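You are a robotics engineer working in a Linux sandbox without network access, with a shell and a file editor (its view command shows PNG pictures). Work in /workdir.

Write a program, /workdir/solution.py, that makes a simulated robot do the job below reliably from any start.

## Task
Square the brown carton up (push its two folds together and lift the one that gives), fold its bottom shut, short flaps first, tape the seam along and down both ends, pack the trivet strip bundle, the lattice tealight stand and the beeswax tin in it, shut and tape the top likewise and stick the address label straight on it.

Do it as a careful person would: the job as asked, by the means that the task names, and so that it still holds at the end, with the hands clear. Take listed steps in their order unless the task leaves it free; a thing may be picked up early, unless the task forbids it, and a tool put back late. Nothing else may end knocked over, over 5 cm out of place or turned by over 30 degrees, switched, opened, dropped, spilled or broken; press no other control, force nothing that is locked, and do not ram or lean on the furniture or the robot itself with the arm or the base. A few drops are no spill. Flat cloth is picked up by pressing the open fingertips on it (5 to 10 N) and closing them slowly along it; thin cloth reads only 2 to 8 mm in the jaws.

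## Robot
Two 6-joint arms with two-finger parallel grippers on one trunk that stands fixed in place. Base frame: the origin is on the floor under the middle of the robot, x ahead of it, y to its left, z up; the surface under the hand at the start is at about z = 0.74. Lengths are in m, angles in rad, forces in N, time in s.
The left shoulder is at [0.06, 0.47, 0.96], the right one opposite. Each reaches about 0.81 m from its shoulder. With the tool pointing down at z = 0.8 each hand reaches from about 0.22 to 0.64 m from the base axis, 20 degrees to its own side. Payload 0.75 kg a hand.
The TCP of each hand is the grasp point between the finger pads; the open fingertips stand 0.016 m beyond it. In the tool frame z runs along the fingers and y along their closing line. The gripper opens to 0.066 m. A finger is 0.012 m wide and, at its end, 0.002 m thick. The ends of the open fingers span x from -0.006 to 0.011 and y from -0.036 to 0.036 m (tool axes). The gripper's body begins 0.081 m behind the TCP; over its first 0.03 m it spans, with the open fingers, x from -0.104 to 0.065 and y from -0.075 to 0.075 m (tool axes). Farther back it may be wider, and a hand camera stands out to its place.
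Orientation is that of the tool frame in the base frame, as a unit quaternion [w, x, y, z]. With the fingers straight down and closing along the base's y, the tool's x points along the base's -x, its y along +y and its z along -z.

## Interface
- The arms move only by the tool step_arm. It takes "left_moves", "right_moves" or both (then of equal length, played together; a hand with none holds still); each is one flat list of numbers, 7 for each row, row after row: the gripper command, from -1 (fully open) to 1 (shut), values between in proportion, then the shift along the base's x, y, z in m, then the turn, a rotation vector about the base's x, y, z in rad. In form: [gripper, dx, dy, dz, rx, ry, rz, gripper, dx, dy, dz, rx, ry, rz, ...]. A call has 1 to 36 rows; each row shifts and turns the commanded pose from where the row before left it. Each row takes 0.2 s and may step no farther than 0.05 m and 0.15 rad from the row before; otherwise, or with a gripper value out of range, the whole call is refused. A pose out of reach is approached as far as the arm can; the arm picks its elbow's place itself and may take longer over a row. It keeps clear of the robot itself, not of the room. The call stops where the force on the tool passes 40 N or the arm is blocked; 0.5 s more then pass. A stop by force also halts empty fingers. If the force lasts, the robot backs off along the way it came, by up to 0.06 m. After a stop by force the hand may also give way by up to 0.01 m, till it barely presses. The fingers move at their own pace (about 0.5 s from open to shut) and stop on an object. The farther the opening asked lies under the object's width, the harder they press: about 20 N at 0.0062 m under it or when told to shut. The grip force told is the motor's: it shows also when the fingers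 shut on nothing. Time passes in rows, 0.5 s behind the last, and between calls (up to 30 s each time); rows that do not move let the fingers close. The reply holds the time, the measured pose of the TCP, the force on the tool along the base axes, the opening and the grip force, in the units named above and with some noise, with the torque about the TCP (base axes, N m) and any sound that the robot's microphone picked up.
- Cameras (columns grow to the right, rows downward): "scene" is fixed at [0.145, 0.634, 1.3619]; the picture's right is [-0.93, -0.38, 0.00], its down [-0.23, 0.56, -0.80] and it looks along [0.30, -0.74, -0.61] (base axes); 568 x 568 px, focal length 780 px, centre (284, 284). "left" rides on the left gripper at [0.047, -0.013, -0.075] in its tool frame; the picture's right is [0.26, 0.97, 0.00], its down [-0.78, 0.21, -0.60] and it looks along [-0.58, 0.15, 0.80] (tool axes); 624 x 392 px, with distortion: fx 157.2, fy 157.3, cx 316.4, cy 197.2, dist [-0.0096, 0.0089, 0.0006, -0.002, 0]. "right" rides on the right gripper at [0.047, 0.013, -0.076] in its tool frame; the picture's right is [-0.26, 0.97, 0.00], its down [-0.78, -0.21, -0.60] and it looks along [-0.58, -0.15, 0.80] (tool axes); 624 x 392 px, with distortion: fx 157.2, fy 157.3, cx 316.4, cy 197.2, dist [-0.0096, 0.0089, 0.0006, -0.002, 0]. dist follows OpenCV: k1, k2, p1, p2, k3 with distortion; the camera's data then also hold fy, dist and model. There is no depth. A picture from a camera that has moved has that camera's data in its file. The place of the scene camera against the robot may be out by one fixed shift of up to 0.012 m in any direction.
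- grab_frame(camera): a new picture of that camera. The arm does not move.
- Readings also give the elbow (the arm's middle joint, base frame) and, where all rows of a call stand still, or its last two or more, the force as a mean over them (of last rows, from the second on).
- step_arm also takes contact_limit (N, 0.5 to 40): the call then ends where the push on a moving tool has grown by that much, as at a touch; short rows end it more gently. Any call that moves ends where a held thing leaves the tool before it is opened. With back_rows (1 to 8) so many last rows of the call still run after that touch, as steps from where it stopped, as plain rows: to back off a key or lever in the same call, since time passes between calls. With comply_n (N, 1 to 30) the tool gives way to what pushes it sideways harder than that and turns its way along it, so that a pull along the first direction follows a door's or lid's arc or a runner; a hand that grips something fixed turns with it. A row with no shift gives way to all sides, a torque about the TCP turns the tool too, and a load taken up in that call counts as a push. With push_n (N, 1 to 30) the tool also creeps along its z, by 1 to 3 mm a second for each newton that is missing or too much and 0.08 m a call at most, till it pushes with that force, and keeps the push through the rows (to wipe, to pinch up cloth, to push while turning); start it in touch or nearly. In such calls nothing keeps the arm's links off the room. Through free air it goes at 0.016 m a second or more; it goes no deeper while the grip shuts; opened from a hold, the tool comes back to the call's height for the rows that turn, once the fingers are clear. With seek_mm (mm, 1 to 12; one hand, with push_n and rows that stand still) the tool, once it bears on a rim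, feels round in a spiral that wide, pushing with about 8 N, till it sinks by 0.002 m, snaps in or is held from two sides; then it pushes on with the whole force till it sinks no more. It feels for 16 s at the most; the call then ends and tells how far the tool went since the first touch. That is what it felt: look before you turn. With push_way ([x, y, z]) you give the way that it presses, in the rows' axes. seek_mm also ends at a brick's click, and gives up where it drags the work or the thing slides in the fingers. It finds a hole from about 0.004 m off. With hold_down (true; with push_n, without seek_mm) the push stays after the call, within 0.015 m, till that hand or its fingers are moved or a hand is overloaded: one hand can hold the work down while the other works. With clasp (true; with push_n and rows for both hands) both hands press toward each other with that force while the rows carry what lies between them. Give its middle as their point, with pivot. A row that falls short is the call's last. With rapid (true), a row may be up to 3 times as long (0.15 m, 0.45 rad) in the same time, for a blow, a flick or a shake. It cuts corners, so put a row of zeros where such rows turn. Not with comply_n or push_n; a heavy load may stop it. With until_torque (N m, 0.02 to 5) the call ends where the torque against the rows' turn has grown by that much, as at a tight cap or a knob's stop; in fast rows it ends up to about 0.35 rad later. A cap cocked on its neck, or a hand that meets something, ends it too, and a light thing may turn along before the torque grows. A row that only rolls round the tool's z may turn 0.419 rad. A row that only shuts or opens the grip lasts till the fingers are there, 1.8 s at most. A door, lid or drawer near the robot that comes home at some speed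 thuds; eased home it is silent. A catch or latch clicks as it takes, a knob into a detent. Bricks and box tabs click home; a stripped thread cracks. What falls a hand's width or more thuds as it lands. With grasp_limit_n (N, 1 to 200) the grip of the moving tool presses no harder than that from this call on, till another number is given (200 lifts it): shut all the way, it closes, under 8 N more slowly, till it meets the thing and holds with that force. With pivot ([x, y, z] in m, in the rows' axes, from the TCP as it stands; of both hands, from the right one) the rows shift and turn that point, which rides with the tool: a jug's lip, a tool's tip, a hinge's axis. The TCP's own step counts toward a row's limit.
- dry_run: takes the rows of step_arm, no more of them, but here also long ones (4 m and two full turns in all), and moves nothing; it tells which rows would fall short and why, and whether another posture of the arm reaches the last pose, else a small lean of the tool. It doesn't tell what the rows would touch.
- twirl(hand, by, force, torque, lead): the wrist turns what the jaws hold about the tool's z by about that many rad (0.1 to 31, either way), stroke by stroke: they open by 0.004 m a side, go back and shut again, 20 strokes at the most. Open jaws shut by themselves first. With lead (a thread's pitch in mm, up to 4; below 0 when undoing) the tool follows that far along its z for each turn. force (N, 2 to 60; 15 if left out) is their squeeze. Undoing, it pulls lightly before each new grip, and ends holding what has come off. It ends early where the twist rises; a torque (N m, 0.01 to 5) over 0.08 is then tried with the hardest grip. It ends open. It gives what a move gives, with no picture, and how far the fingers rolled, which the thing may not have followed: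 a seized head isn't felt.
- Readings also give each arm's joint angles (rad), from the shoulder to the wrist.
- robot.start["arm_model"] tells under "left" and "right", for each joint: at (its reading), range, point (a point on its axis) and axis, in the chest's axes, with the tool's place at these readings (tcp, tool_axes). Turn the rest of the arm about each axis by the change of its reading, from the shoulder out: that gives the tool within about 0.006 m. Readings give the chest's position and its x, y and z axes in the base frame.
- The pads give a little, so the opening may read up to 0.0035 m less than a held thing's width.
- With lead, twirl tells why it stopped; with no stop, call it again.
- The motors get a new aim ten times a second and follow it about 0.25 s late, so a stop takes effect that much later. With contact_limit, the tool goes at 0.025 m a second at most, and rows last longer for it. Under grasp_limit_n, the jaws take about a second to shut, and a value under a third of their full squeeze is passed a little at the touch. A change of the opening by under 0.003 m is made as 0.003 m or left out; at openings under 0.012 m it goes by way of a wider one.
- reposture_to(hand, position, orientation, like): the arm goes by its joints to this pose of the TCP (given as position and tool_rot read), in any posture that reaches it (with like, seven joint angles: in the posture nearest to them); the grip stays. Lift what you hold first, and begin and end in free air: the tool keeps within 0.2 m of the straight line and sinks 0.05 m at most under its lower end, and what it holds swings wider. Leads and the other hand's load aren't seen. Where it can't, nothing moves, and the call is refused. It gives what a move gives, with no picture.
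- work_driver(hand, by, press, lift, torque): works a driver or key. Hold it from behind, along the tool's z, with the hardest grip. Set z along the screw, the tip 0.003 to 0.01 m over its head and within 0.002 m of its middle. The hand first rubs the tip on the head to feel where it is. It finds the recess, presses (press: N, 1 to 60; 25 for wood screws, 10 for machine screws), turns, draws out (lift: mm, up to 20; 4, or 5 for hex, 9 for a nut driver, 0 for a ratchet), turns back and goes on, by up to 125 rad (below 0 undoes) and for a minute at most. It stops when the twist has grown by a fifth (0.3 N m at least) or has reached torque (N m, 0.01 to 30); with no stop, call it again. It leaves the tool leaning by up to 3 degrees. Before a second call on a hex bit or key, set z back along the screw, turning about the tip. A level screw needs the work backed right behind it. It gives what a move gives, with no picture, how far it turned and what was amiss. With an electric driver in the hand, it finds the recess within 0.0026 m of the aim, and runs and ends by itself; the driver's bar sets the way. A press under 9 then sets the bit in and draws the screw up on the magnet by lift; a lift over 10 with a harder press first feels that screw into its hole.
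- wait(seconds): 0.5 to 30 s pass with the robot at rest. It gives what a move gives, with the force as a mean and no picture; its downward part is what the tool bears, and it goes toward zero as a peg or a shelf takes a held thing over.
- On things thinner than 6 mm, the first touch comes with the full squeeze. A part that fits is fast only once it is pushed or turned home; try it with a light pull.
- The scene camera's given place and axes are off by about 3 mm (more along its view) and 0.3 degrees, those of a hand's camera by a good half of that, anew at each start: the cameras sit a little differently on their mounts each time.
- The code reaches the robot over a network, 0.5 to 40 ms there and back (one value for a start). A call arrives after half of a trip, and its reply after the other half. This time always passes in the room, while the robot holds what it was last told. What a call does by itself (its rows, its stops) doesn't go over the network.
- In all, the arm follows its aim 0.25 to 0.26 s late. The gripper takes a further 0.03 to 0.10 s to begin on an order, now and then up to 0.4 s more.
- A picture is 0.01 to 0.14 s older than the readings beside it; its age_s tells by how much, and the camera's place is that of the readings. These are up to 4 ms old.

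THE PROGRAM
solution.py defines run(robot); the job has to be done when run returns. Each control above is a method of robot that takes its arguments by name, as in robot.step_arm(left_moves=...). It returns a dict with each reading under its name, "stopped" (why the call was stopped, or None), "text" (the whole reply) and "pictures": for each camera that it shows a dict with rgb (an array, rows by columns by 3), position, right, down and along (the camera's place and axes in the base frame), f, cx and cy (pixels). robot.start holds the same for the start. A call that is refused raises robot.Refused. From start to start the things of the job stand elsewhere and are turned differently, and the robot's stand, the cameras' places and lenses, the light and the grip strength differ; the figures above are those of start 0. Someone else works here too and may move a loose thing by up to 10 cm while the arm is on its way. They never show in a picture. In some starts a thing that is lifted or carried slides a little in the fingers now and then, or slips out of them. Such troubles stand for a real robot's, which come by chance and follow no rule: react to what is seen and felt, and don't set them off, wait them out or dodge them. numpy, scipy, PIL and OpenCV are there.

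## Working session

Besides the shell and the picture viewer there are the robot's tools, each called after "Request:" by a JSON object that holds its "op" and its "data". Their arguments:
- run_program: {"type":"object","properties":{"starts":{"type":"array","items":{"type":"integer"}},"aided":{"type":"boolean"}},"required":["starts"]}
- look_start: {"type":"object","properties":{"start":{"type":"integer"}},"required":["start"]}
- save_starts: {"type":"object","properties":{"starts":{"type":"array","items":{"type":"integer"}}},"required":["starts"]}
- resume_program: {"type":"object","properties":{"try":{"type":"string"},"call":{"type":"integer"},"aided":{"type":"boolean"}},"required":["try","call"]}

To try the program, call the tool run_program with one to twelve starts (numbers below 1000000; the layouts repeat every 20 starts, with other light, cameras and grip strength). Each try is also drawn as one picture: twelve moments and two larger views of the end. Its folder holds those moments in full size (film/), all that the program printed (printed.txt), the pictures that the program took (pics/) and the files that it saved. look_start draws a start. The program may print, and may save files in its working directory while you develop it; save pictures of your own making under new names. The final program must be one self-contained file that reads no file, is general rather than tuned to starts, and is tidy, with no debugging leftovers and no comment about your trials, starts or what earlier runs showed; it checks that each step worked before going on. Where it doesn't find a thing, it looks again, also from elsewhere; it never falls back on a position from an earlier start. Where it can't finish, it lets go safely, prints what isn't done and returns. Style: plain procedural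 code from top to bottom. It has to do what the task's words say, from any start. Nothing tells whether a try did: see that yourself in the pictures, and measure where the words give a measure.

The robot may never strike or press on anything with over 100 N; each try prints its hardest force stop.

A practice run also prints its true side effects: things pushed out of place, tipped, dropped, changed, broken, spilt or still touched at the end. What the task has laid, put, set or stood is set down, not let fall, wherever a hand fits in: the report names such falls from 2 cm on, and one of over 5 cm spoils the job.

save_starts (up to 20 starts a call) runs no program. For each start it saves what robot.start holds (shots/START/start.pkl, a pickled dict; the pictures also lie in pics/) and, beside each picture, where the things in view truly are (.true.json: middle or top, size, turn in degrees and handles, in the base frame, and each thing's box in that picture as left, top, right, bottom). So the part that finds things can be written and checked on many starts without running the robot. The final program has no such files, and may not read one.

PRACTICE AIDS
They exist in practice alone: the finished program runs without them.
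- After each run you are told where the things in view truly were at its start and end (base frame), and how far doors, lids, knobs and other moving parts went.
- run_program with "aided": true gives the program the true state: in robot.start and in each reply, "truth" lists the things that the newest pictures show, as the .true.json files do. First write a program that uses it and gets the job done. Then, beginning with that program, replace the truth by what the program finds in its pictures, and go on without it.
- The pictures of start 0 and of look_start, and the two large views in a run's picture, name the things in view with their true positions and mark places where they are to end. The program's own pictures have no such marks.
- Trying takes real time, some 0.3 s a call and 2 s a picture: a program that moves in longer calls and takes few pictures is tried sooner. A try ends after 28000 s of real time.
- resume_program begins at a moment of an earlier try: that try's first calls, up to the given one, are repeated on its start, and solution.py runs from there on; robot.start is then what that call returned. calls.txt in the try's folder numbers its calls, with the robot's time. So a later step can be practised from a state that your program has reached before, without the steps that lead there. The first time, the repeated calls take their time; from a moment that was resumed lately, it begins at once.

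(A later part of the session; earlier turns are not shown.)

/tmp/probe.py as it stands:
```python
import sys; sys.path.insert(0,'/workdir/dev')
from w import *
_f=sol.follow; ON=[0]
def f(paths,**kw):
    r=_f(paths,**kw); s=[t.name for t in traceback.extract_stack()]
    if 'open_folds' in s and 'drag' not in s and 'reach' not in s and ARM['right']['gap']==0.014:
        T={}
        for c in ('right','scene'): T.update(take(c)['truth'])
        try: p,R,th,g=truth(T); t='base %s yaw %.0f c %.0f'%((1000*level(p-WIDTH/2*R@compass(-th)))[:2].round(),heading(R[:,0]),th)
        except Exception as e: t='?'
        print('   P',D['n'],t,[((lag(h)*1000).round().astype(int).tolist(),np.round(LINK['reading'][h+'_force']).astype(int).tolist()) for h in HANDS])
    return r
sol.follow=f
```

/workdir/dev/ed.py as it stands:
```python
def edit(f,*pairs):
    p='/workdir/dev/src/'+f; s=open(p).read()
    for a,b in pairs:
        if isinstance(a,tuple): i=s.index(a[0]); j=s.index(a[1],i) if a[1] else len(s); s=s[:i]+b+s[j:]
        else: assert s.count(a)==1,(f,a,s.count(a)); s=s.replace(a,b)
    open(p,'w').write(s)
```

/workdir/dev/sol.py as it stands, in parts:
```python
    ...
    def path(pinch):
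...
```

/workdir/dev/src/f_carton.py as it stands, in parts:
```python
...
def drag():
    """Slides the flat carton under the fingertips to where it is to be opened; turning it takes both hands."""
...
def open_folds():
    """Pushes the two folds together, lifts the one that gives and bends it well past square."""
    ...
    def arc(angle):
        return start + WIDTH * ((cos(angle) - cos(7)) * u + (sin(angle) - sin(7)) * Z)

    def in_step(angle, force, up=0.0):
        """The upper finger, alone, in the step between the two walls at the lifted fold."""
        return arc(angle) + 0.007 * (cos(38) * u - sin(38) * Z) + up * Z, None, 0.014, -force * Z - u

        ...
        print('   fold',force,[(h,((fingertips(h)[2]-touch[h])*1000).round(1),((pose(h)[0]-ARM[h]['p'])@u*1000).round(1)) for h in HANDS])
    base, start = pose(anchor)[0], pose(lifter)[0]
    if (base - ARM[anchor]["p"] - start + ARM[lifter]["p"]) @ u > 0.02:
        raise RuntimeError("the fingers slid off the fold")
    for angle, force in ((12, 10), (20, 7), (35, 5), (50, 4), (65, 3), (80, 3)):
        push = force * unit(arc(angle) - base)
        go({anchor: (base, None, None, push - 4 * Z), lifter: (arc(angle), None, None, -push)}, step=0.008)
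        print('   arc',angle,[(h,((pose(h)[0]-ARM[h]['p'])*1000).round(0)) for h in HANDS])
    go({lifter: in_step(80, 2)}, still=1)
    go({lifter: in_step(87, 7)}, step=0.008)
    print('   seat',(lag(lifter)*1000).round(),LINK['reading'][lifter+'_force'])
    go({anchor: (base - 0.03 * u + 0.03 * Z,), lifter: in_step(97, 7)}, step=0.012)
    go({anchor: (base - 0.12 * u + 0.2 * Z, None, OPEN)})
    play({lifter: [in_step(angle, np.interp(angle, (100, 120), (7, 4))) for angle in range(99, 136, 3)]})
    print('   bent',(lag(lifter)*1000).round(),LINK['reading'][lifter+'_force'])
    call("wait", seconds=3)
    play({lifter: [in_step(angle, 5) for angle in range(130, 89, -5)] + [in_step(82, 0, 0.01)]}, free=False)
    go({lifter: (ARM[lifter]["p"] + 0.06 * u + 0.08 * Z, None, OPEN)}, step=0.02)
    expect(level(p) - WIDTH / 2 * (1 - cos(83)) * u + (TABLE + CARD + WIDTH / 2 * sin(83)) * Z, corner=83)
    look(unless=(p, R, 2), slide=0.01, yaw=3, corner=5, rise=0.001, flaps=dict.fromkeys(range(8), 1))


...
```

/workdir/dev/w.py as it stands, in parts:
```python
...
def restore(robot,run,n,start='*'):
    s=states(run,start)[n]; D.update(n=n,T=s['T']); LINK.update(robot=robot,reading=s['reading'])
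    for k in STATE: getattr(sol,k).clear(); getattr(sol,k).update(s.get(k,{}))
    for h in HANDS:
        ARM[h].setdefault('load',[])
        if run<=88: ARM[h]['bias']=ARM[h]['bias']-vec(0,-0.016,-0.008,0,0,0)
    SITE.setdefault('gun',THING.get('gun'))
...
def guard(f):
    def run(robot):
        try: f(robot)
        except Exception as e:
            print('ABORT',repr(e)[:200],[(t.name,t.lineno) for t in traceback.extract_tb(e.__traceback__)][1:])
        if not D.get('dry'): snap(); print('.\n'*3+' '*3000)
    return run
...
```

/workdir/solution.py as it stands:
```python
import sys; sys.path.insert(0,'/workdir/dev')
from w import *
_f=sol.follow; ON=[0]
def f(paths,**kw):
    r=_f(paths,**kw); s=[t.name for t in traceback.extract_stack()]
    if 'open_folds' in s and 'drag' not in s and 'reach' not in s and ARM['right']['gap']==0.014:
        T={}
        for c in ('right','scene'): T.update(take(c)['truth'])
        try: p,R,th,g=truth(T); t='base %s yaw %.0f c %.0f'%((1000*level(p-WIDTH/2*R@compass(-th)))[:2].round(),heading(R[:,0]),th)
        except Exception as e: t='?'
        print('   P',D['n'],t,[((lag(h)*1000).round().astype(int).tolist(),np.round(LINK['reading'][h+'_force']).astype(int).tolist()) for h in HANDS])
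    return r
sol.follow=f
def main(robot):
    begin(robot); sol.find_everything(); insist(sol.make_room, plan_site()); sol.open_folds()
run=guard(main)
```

```bash
cd /workdir; for s in 72 65 56; do grep -h "   P \|^open_folds\|ABORT\|arc 80\|STOP" runs/125_start$s/printed.txt | cut -c1-150; echo; done
```

```text
open_folds n=87 (0.327 -0.192 0.745) yaw -100 c 2 f 0 0 -0 -0 -0 0 0 -0 | err -2 2 -1 a 0.8 c 0
   arc 80 [('left', array([ 1.,  1., -1.])), ('right', array([6., 2., 2.]))]
   P 110 base [ 342. -126.] yaw -98 c 82 [([1, 1, -1], [-2, 6, 5]), ([7, 1, 1], [2, 0, 6])]
   P 113 base [ 342. -125.] yaw -98 c 89 [([1, 1, -1], [-1, 6, 2]), ([6, -1, 0], [-4, -6, 12])]
   P 116 base [ 342. -125.] yaw -98 c 99 [([0, 1, 1], [5, -6, -5]), ([6, 1, -1], [-3, -3, 9])]
   P 119 base [ 342. -125.] yaw -98 c 100 [([4, 0, 1], [0, 0, -5]), ([6, 2, -1], [-2, -2, 7])]
   P 122 base [ 344. -122.] yaw -97 c 135 [([4, 0, 2], [1, 0, -4]), ([3, 0, 1], [-6, -9, 14])]
   P 126 base [ 342. -136.] yaw -95 c 89 [([5, 0, 4], [0, 0, -3]), ([2, 2, 0], [6, 3, -3])]
open_folds n=129 (0.341 -0.137 0.812) yaw -95 c 88 f 0 -1 -1 -1 -0 1 -0 0 | err -1 1 -1 a 0.8 c 0

open_folds n=59 (0.321 -0.252 0.746) yaw -90 c 2 f -0 0 0 0 0 0 -0 0 | err 1 -0 -1 a 0.2 c 0
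   arc 80 [('left', array([ 0.,  0., -0.])), ('right', array([4., 1., 4.]))]
   P 81 base [ 320. -180.] yaw -90 c 79 [([0, 0, 0], [0, 6, 8]), ([3, 1, 7], [0, -4, 20])]
   P 84 base [ 320. -180.] yaw -90 c 86 [([0, 0, 0], [1, 5, 8]), ([4, 3, 8], [-6, -6, 23])]
   P 87 base [ 320. -180.] yaw -90 c 98 [([-6, -1, -3], [4, -7, -4]), ([4, 8, 8], [-4, 0, 19])]
   P 90 base [ 320. -180.] yaw -90 c 98 [([0, -2, 0], [5, -6, -2]), ([4, 8, 8], [-4, -1, 19])]
   P 93 base [ 321. -181.] yaw -91 c 135 [([0, -1, -1], [4, -4, -2]), ([5, 4, 9], [-3, -6, 24])]
   P 97 base [ 315. -258.] yaw -90 c 110 [([0, 0, 0], [3, -4, -2]), ([-1, 1, -1], [2, 1, -4])]
open_folds n=100 (0.319 -0.191 0.813) yaw -90 c 83 f -0 0 0 0 0 0 -0 0 | err -3 119 -40 a 27.0 c -7
ABORT RuntimeError('the carton is not to be seen where it should be') [('main', 15), ('g', 112), ('open_folds', 1676), ('dlook', 73), ('look', 1067)]

open_folds n=119 (0.322 -0.208 0.746) yaw -90 c 2 f 1 0 -1 -0 0 0 0 -0 | err -2 -0 -0 a 0.5 c 0
   arc 80 [('left', array([-1.,  2.,  0.])), ('right', array([3., 2., 3.]))]
   P 147 base [ 326. -135.] yaw -90 c 82 [([-1, 2, 0], [1, 2, 7]), ([1, 2, 2], [-2, -2, 10])]
   P 150 base [ 326. -135.] yaw -90 c 88 [([-1, 2, 0], [0, 3, 8]), ([1, 0, 1], [-6, -8, 12])]
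   P 153 base [ 326. -135.] yaw -90 c 99 [([-9, 1, -5], [3, -6, -5]), ([1, 2, 1], [-1, -3, 9])]
   P 156 base [ 326. -135.] yaw -90 c 99 [([2, -1, -5], [0, -1, -4]), ([1, 3, 1], [-2, -2, 9])]
   P 159 base [ 328. -130.] yaw -90 c 135 [([1, 0, -3], [2, -2, -4]), ([1, 3, 2], [-5, -7, 15])]
   P 163 base [ 327. -146.] yaw -89 c 89 [([2, 0, -2], [1, -2, -3]), ([-1, 2, -3], [6, 2, -2])]
open_folds n=166 (0.326 -0.149 0.812) yaw -90 c 89 f 1 -1 -1 -1 0 1 -0 1 | err -1 -1 -1 a 0.4 c 1
```

```bash
cd /workdir; cat > /tmp/e.py <<'E'
import sys; sys.path.insert(0,'/workdir/dev')
from ed import *
edit('f_carton.py',
(('    def in_step(angle','    drag()\n'),'''    def pressed(angle):
        return arc(angle), None, None, -u - np.interp(angle, (100, 120), (7, 4)) * Z

'''),
(('    go({lifter: in_step(80, 2)',"    print('   seat'"),'''    go({lifter: pressed(88)}, step=0.008)
'''),
('lifter: in_step(97, 7)}','lifter: pressed(100)}'),
('[in_step(angle, np.interp(angle, (100, 120), (7, 4))) for angle in range(99, 136, 3)]','[pressed(angle) for angle in range(102, 136, 3)]'),
('[in_step(angle, 5) for angle in range(130, 89, -5)] + [in_step(82, 0, 0.01)]','[(arc(angle) + 0.015 * Z,) for angle in range(130, 74, -5)]'))
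E
python3 /tmp/e.py; dev/final; sed -i "s/ARM\['right'\]\['gap'\]==0.014/ARM['right']['gap']==0 and ARM['right']['p'][2]>0.885-0.05*(ARM['left']['p'][2]>0.9)/" /tmp/probe.py; cat /tmp/probe.py - > solution.py <<'E'
def main(robot):
    restore(robot,122,61,'72'); sol.open_folds()
run=guard(main)
E
```

```text
(no output)
```

Request:
{"op": "resume_program", "data": {"try": "122_start72", "call": 61, "aided": true}}

```text
start 72: the program ran to its end; ended at 170 s after 37 calls; force stops 1, the hardest at 40 N; side effects: order carton right is still touched; picture: runs/126_start72/film.png
truly, at the start (base frame, m): brown carton middle [0.364, -0.141, 0.742], turned -100.0 degrees; trivet strip bundle middle [0.266, 0.237, 0.749], turned 9.0 degrees; brown carton inside top [0.321, -0.134, 0.813], turned -100.0 degrees; lattice tealight stand middle [0.446, 0.078, 0.76], turned -22.0 degrees; beeswax tin middle [0.318, 0.063, 0.75], turned 94.0 degrees; address label middle [0.44, 0.2, 0.815], turned -90.0 degrees; brown carton left wall middle [0.37, -0.107, 0.748], turned to 2.0 degrees (shut 90.0, open 0.0); brown carton left bottom flap middle [0.289, -0.092, 0.748], turned to 0.0 degrees (shut 90.0, open 0.0); brown carton front bottom flap middle [0.279, -0.126, 0.742], turned to 0.0 degrees (shut 90.0, open 0.0); brown carton left top flap middle [0.452, -0.121, 0.748], turned to 0.0 degrees (shut 90.0, open 0.0); brown carton front top flap middle [0.45, -0.156, 0.742], turned to 0.0 degrees (shut 90.0, open 0.0); brown carton back wall middle [0.341, -0.279, 0.751], turned to 178.0 degrees (shut 90.0, open 0.0); brown carton back bottom flap middle [0.256, -0.264, 0.751], turned to 0.0 degrees (shut 90.0, open 0.0); label feeder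 middle [0.466, 0.2, 0.777], turned -90.0 degrees; brown carton back top flap middle [0.426, -0.294, 0.751], turned to 0.0 degrees (shut 90.0, open 0.0); leaflet middle [0.654, -0.17, 0.873], turned -90.0 degrees
truly, at the end (base frame, m): brown carton middle [0.361, -0.01, 0.742], turned -101.0 degrees; trivet strip bundle middle [0.266, 0.237, 0.749], turned 9.0 degrees; brown carton inside top [0.317, -0.001, 0.813], turned -101.0 degrees; lattice tealight stand middle [0.451, 0.111, 0.76], turned -8.0 degrees; beeswax tin middle [0.309, 0.136, 0.75], turned 63.0 degrees; address label middle [0.44, 0.2, 0.815], turned -90.0 degrees; brown carton right wall middle [0.339, -0.118, 0.814], turned to 86.9 degrees (shut 90.0, open 0.0); brown carton right bottom flap middle [0.258, -0.102, 0.813], turned to 0.0 degrees (shut 90.0, open 0.0); brown carton right top flap middle [0.42, -0.134, 0.813], turned to 0.0 degrees (shut 90.0, open 0.0); brown carton back wall middle [0.359, -0.017, 0.885], turned to 93.1 degrees (shut 90.0, open 0.0); brown carton left wall middle [0.38, 0.092, 0.814], turned to 86.9 degrees (shut 90.0, open 0.0); brown carton back bottom flap middle [0.274, 0.0, 0.885], turned to 0.1 degrees (shut 90.0, open 0.0); brown carton back top flap middle [0.444, -0.033, 0.885], turned to 0.2 degrees (shut 90.0, open 0.0); brown carton left top flap middle [0.461, 0.076, 0.814], turned to 0.0 degrees (shut 90.0, open 0.0); brown carton left bottom flap middle [0.299, 0.107, 0.814], turned to 0.0 degrees (shut 90.0, open 0.0); brown carton front bottom flap middle [0.276, 0.007, 0.742], turned to 1.1 degrees (shut 90.0, open 0.0)
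truly, parts that move: brown carton left wall turns from 90 (shut) to 0 (open) degrees: 2 at the start, 2 to 106.3 on the way, 86.9 at the end; brown carton left bottom flap turns from 90 (shut) to 0 (open) degrees: 0 at the start, 0 to 0 on the way, 0 at the end; brown carton front bottom flap turns from 90 (shut) to 0 (open) degrees: 0 at the start, 0 to 1.1 on the way, 1.1 at the end; brown carton left top flap turns from 90 (shut) to 0 (open) degrees: 0 at the start, 0 to 0 on the way, 0 at the end; brown carton front top flap turns from 90 (shut) to 0 (open) degrees: 0 at the start, 0 to 0 on the way, 0 at the end; brown carton back wall turns from 90 (shut) to 0 (open) degrees: 178 at the start, 73.7 to 178 on the way, 93.1 at the end; brown carton back bottom flap turns from 90 (shut) to 0 (open) degrees: 0 at the start, 0 to 0.1 on the way, 0.1 at the end; brown carton back top flap turns from 90 (shut) to 0 (open) degrees: 0 at the start, 0 to 0.2 on the way, 0.2 at the end
```

```bash
cd /workdir; grep -h "   P \|^open_folds\|ABORT\|arc 80\|STOP" runs/126_start72/printed.txt | cut -c1-150
```

```text
open_folds n=65 (0.325 -0.196 0.746) yaw -101 c 2 f 0 0 -1 -0 -1 0 0 -1 | err -2 1 -1 a 0.8 c 0
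   P 88 base [ 343. -124.] yaw -101 c 82 [([9, 5, 0], [-4, 12, 11]), ([4, 5, 2], [-6, -6, 6])]
   arc 80 [('left', array([ 9.,  5., -0.])), ('right', array([4., 5., 2.]))]
   P 91 base [ 343. -124.] yaw -100 c 89 [([9, 5, 0], [-3, 12, 10]), ([3, 2, 2], [-5, -6, 14])]
   P 94 base [ 342. -124.] yaw -100 c 106 [([1, 2, -5], [6, -6, -7]), ([3, 4, 2], [-3, -4, 13])]
   P 97 base [351. -50.] yaw -100 c 69 [([2, -1, 1], [-1, 0, -4]), ([1, 3, -6], [1, -1, 2])]
   STOP 98 step_arm stopped in row 12 (right hand): the force on the tool passed its limit at 40 N (the readings are from after the stop); the command
ABORT RuntimeError('a move was cut short (stopped in row 12 (right hand): the force on the tool passed its limit at 40 N (the readings are from after 
```

```bash
cd /workdir; ls; ls dev dev/src; cat dev/src/f_carton.py
```

```text
dev
pics
runs
shots
solution.py
start0
dev:
__pycache__
box.py
build
cal.py
cal2.py
cal3.py
cal4.py
cal5.py
crop.py
d1.py
dall.py
ddeck.py
dmap.py
dry
dry.py
dsum
ed.py
ends.py
f
fallen.py
final
final.py
fr2.py
fric.py
g
greg.py
kin.py
layouts.pkl
lib0.py
lib1.py
lib2.py
lk.py
looks.py
looks2.py
maps.py
mont.py
ov.py
p
plot.py
pnp.py
pp
reg.py
s
sh.py
sol.py
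src
sreg.py
st.py
stack.py
sv.py
top.py
truth.py
vis.py
w.py

dev/src:
a_geometry.py
b_arm.py
c_vision.py
d_find.py
e_carry.py
f_carton.py
g_flaps.py
h_tape.py
i_pack.py
j_label.py
z_run.py
# ---------------------------------------------------------------- erecting the carton

SITE = {}
USUAL_SPOT = vec(0.32, -0.17, 0)
ON_FLAPS = TABLE + HINGE[0] + FLAP
ON_BOTTOM = TABLE + LID
CLASP_GAP, CLASP_SHIFT, CLASP_FORCE = 0.032, 0.048, 11


def outward(R, hand):
    """The direction out of that end of the carton which is nearer to a hand."""
    return R[:, 0] * np.sign(R[1, 0]) * SIDE[hand]


def fold_tool(R, hand):
    return frame(-cos(38) * Z - sin(38) * outward(R, hand), -X)


def clasp_aim(hand, p, R, grip, back=0.0, force=0.0):
    """Open fingertips on an end wall. The grip is (place, camera's side, lean) in the carton's axes."""
    out, side = outward(R, hand), R @ grip[1]
    lean = grip[2] + np.clip(np.degrees(SIDE[hand] * side[1]), -8, 8)
    return *touching(p + R @ grip[0] + (END + back) * out, -out, side, lean), CLASP_GAP, -force * out


def away(R):
    """The level direction across the carton, away from the robot."""
    return unit(np.cross(outward(R, "left"), Z))


def roll_path(p, R, rising, end, offset, camera, lean=0):
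    """The carton's poses, each with its grip, as it is lifted, rolled a quarter and set down."""
    turn = wrap(90 - heading(R[:, 0]), 180)
    path = [(p, R, (offset @ R, camera @ R, 0))]
    for t in np.linspace(0, 1, 16):
        axes = about(Z, t * turn) @ about(np.cross(rising, Z), 90 * t) @ R
        path.append((level(p + t * (end - p)) + 0.9 * Z, axes, (offset @ R, camera @ R, t * lean)))
    return path + [(end, *path[-1][1:])]


def onto_flaps(p, R, corner, spot):
    middle = level(p + CLASP_SHIFT / np.tan(np.radians(corner)) * R[:, 0]) + (TABLE + FLANK) * Z
    return roll_path(middle, R, -R[:, 2], spot + ON_FLAPS * Z, CLASP_SHIFT * Z, R[:, 2])


def onto_side(p, R, _, spot):
    return roll_path(p, R, away(R), spot + (TABLE + FLANK) * Z, CLASP_SHIFT * away(R), -Z)


def onto_bottom(p, R, _, spot):
    return roll_path(p, R, R[:, 2], spot + ON_BOTTOM * Z, CLASP_SHIFT * Z + 0.033 * R[:, 2], -R[:, 2], -12)


def drag_path(hand, p, R, goal, turn, alone=False):
    """The aims of fingertips that press on the flat carton as it slides to a goal and turns."""
    left = compass(90 + np.clip(wrap(heading(R[:, 0]) - 90, 180), -20, 20))
    spot, side, gap = NIL, np.cross(Z, left), OPEN
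    if not alone:
        spot = (0.155 if hand == "left" else -0.085) * left
        spot -= np.clip(0.28 - (p + spot)[0], -0.035, 0.04) * side
        spot, side, gap = R @ np.clip(spot @ R, (-0.16, 0, -0.09), (0.16, 0, 0.09)), SIDE[hand] * left, 0.03
    return [(*touching(level(p + t * (goal - p)) + about(Z, t * turn) @ spot + (TABLE + 0.009) * Z,
                       -Z, about(Z, t * turn) @ side, 14 if hand == "left" else 0), gap) for t in np.linspace(0, 1, 15)]


def plan_site():
    """Chooses where to open and to work the carton; gives the boxes that must then be free."""
    p, R, _, _ = carton()
    fixed = obstacles("carton", *GOODS)
    goods = [outline(body(name, *THING[name])) for name in GOODS]

    def clasps(*steps):
        return [(hand, *clasp_aim(hand, *step, back)[:2])
                for step in steps for hand in HANDS for back in (0, 0.02)]

    def opening_needs(place, turn):
        axes = lying(90 * np.sign(R[1, 0]) + turn)
        poses = clasps(onto_flaps(place - WIDTH / 2 * axes[:, 0], axes, 90, place)[0])
        poses += [(hand, *tip_at(place + TABLE * Z + far * outward(axes, hand), fold_tool(axes, hand)))
                  for hand in HANDS for far in (0.175, 0.195)]
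        poses.append(("left", *drag_path("left", place, R, place + vec(0.01, -0.01, 0), 0)[-1][:2]))
        bent = place - 0.12 * axes[:, 0] + (TABLE + 0.053) * Z
        there = place + p[2] * Z
        slid = [blend(a, b, t) for a, b in (((p, R), (there, R)), ((there, R), (there, axes)), ((p, R), (there, axes)))
                for t in (0.5, 1)]
        return poses, [*zip(*carton_boxes(bent, axes, 135, np.zeros(8)))] + [
            (*step, vec(LENGTH + WIDTH, 0.01, 2 * (HINGE[0] + FLAP)) / 2) for step in slid]

    def working_needs(place, _):
        first = onto_side(place + ON_FLAPS * Z, frame(-Z, Y), 90, place)
        second = onto_bottom(*first[-1][:2], 90, place)
        sizes = [(yaw, vec(2 * END + 0.03, 2 * FLANK + 0.01, 0.1)) for yaw in range(0, 180, 20)]
        sizes.append((90, vec(2 * END + 0.01, 2 * (HINGE[0] + FLAP) + 0.01, 0.1)))
        return clasps(first[0], first[-1], second[0], second[-1]), [
            box for spot in (place, USUAL_SPOT) for yaw, size in sizes
            for box in moved([block(NIL, size)], spot + TABLE * Z, about(Z, yaw))]

    def best(needs, usual, shifts, turns):
        rated = []
        for x, y, turn in itertools.product((0.32, 0.31), usual + shifts, turns):
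            poses, boxes = needs(vec(x, y, 0), turn)
            room = min(hand_room(*aim, fixed) if postures(hand, *aim) else -1 for hand, *aim in poses)
            boxes += [box for _, *aim in poses for box in moved(hand_boxes(CLASP_GAP), *aim)]
            in_the_way = sum(clearance(points, as_boxes(boxes)) < 0.005 for points in goods)
            cost = (400 * max(0.006 - room, 0) + 0.8 * in_the_way
                    + 12 * abs(y - usual) + 30 * (0.32 - x) + 0.15 * abs(turn))
            rated.append((cost, (vec(x, y, 0), turn), boxes))
        return min(rated, key=lambda r: r[0])[1:]

    (SITE["spot"], _), working = best(working_needs, USUAL_SPOT[1], np.arange(-0.01, 0.07, 0.01), [0])
    SITE["flat"], unfolding = best(opening_needs, -0.21, np.arange(-0.04, 0.17, 0.02), (0, -8))
    return as_boxes(working + unfolding)


def drag():
    """Slides the flat carton under the fingertips to where it is to be opened; turning it takes both hands."""
    goal, slant = SITE["flat"]
    for attempt in range(8):
        p, R, _, _ = carton()
        turn = np.clip(wrap(90 + slant - heading(R[:, 0]), 180), -32, 32)
        if np.abs(level(p) - goal).max() < 0.008 + 0.001 * attempt and abs(turn) < 3 + min(attempt, 5):
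            return
        paths = both(drag_path, p, R, goal, turn)
        if abs(turn) < 3 or best_posture("left", paths["left"])[0] < 0:
            paths, turn = {"right": drag_path("right", p, R, goal, 0, alone=True)}, 0
            go_home("left")
        reach({hand: [(*overhead(hand, *aims[0][:2]), OPEN)] + aims for hand, aims in paths.items()})
        look(*paths, slide=0.003)
        if np.linalg.norm(carton()[0] - p) > 0.01:
            continue
        go({hand: (aims[0][0] + 0.015 * Z, *aims[0][1:]) for hand, aims in paths.items()})
        go({hand: (*aims[0], -3 * Z) for hand, aims in paths.items()}, step=0.006, free=False)
        felt = {hand: lag(hand) * Z for hand in paths}
        play({hand: [(point + felt[hand], *rest, -8 * Z) for point, *rest in aims[:1] + aims]
              for hand, aims in paths.items()}, free=False)
        went = level(np.mean([lag(hand) for hand in paths], axis=0))
        shift(dict.fromkeys(paths, 0.01 * Z), step=0.006, free=False)
        go({hand: (*overhead(hand, *aims[-1][:2]), OPEN) for hand, aims in paths.items()})
        expect(goal + went + p[2] * Z, about(Z, turn) @ R)
        look(*paths, slide=0.012, yaw=5)
    raise RuntimeError("the flat carton would not slide into place")


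def open_folds():
    """Pushes the two folds together, lifts the one that gives and bends it well past square."""
    def beside(hand, back, z, push=NIL):
        return *tip_at(level(carton()[0]) + (0.175 + back) * outward(carton()[1], hand) + z * Z, tools[hand]), 0, push

    def squeeze(back, force, lift=0.0):
        return {anchor: beside(anchor, back, height[anchor], force * u - 1.5 * Z),
                lifter: beside(lifter, back - 0.002, height[lifter] + lift, -force * u)}

    def arc(angle):
        return start + WIDTH * ((cos(angle) - cos(7)) * u + (sin(angle) - sin(7)) * Z)

    def pressed(angle):
        return arc(angle), None, None, -u - np.interp(angle, (100, 120), (7, 4)) * Z

    drag()
    p, R, _, _ = carton()
    u = unit(level(R[:, 0]))
    anchor, lifter = HANDS if u[1] < 0 else HANDS[::-1]
    tools = {hand: fold_tool(R, hand) for hand in HANDS}
    reach({hand: [(*beside(hand, 0.04, TABLE + 0.13)[:2], OPEN), beside(hand, 0, TABLE)] for hand in HANDS})
    look(slide=0.002, yaw=0.5)
    if np.linalg.norm(carton()[0] - p) > 0.015:
        raise RuntimeError("the flat carton has been moved")
    go(both(beside, 0.018, TABLE + 0.045))
    settle(*HANDS, within=0.002)
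    for up in (0.034, 0.022, 0.011):
        go(both(beside, 0.018, TABLE + up))
    go({hand: beside(hand, 0.015, TABLE - 0.0025 - lag(hand)[2], -2.5 * Z) for hand in HANDS}, step=0.005, free=False)
    touch = {hand: fingertips(hand)[2] for hand in HANDS}
    height = {anchor: touch[anchor] + 0.001, lifter: touch[lifter] + 0.006}
    for _ in range(7):
        go(both(beside, 0.016, TABLE + 0.02), step=0.01, free=False)
        go(squeeze(0.016, 0), step=0.005, free=False)
        go(squeeze(0.001, 2), step=0.004, free=False)
        too_high = {anchor: max(fingertips(anchor)[2] - touch[anchor] - 0.001, 0),
                    lifter: fingertips(lifter)[2] - touch[lifter] - 0.006}
        print('   height',[(h,((fingertips(h)[2]-touch[h])*1000).round(1),round(touch[h],4),LINK['reading'][h+'_force'][2]) for h in HANDS])
        if max(map(abs, too_high.values())) < 0.0009:
            break
        height = {hand: height[hand] - 0.8 * too_high[hand] for hand in HANDS}
    for force, lift in ((10, 0), (14, 0.012)):
        go(squeeze(0.001, force, lift), step=0.004, still=2 * (lift > 0))
        print('   fold',force,[(h,((fingertips(h)[2]-touch[h])*1000).round(1),((pose(h)[0]-ARM[h]['p'])@u*1000).round(1)) for h in HANDS])
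    base, start = pose(anchor)[0], pose(lifter)[0]
    if (base - ARM[anchor]["p"] - start + ARM[lifter]["p"]) @ u > 0.02:
        raise RuntimeError("the fingers slid off the fold")
    for angle, force in ((12, 10), (20, 7), (35, 5), (50, 4), (65, 3), (80, 3)):
        push = force * unit(arc(angle) - base)
        go({anchor: (base, None, None, push - 4 * Z), lifter: (arc(angle), None, None, -push)}, step=0.008)
        print('   arc',angle,[(h,((pose(h)[0]-ARM[h]['p'])*1000).round(0)) for h in HANDS])
    go({lifter: pressed(88)}, step=0.008)
    print('   seat',(lag(lifter)*1000).round(),LINK['reading'][lifter+'_force'])
    go({anchor: (base - 0.03 * u + 0.03 * Z,), lifter: pressed(100)}, step=0.012)
    go({anchor: (base - 0.12 * u + 0.2 * Z, None, OPEN)})
    play({lifter: [pressed(angle) for angle in range(102, 136, 3)]})
    print('   bent',(lag(lifter)*1000).round(),LINK['reading'][lifter+'_force'])
    call("wait", seconds=3)
    play({lifter: [(arc(angle) + 0.015 * Z,) for angle in range(130, 74, -5)]}, free=False)
    go({lifter: (ARM[lifter]["p"] + 0.06 * u + 0.08 * Z, None, OPEN)}, step=0.02)
    expect(level(p) - WIDTH / 2 * (1 - cos(83)) * u + (TABLE + CARD + WIDTH / 2 * sin(83)) * Z, corner=83)
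    look(unless=(p, R, 2), slide=0.01, yaw=3, corner=5, rise=0.001, flaps=dict.fromkeys(range(8), 1))


def roll_over(plan, top):
    """Clasps the carton by its ends and rolls it as a plan says, so that its top faces the given way."""
    def aims(step, back=0.0, force=0.0, up=0.0):
        return {hand: clasp_aim(hand, step[0] + up * Z, *step[1:], back + felt[hand], force) for hand in HANDS}

    if carton()[1][:, 2] @ top > 0.7:
        return
    felt = dict.fromkeys(HANDS, 0)
    path = plan(*carton()[:3], SITE["spot"])
    reach({hand: [(*aims(path[0], 0.07, up=0.1)[hand][:2], OPEN)] + [aims(step)[hand] for step in path]
           for hand in HANDS})
    go({hand: (*aim[:2], OPEN) for hand, aim in aims(path[0], 0.06, up=0.05).items()})
    look(slide=0.002, yaw=0.5, corner=0.5)
    path = plan(*carton()[:3], SITE["spot"])
    go(aims(path[0], 0.025, up=0.03))
    go(aims(path[0], 0.02))
    settle(*HANDS, within=0.002)
    go(aims(path[0], -0.008), step=0.006, free=False)
    felt = {hand: (pose(hand)[0] - ARM[hand]["p"]) @ outward(path[0][1], hand) - 0.008 for hand in HANDS}
    print('   felt',felt)
    go(aims(path[0], force=CLASP_FORCE))
    go(aims(path[1], force=CLASP_FORCE), step=0.015)
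    play({hand: [aims(step, force=CLASP_FORCE)[hand] for step in path[2:-1]] for hand in HANDS})
    print('   held',[(h,((pose(h)[0]-ARM[h]['p'])*1000).round(0)) for h in HANDS])
    before = carton()
    expect(*path[-1][:2])
    go(aims(path[-1], force=CLASP_FORCE, up=0.015), step=0.015)
    go(aims(path[-1], force=CLASP_FORCE, up=-0.003), step=0.005)
    go(aims(path[-1], 0.02), step=0.01, free=False)
    go(aims(path[-1], 0.025, up=0.03))
    go({hand: (*aim[:2], OPEN) for hand, aim in aims(path[-1], 0.08, up=0.1).items()})
    look(unless=before, slide=0.008, yaw=3, corner=4, rise=0.001, flaps=dict.fromkeys(range(8), 1.5))
```

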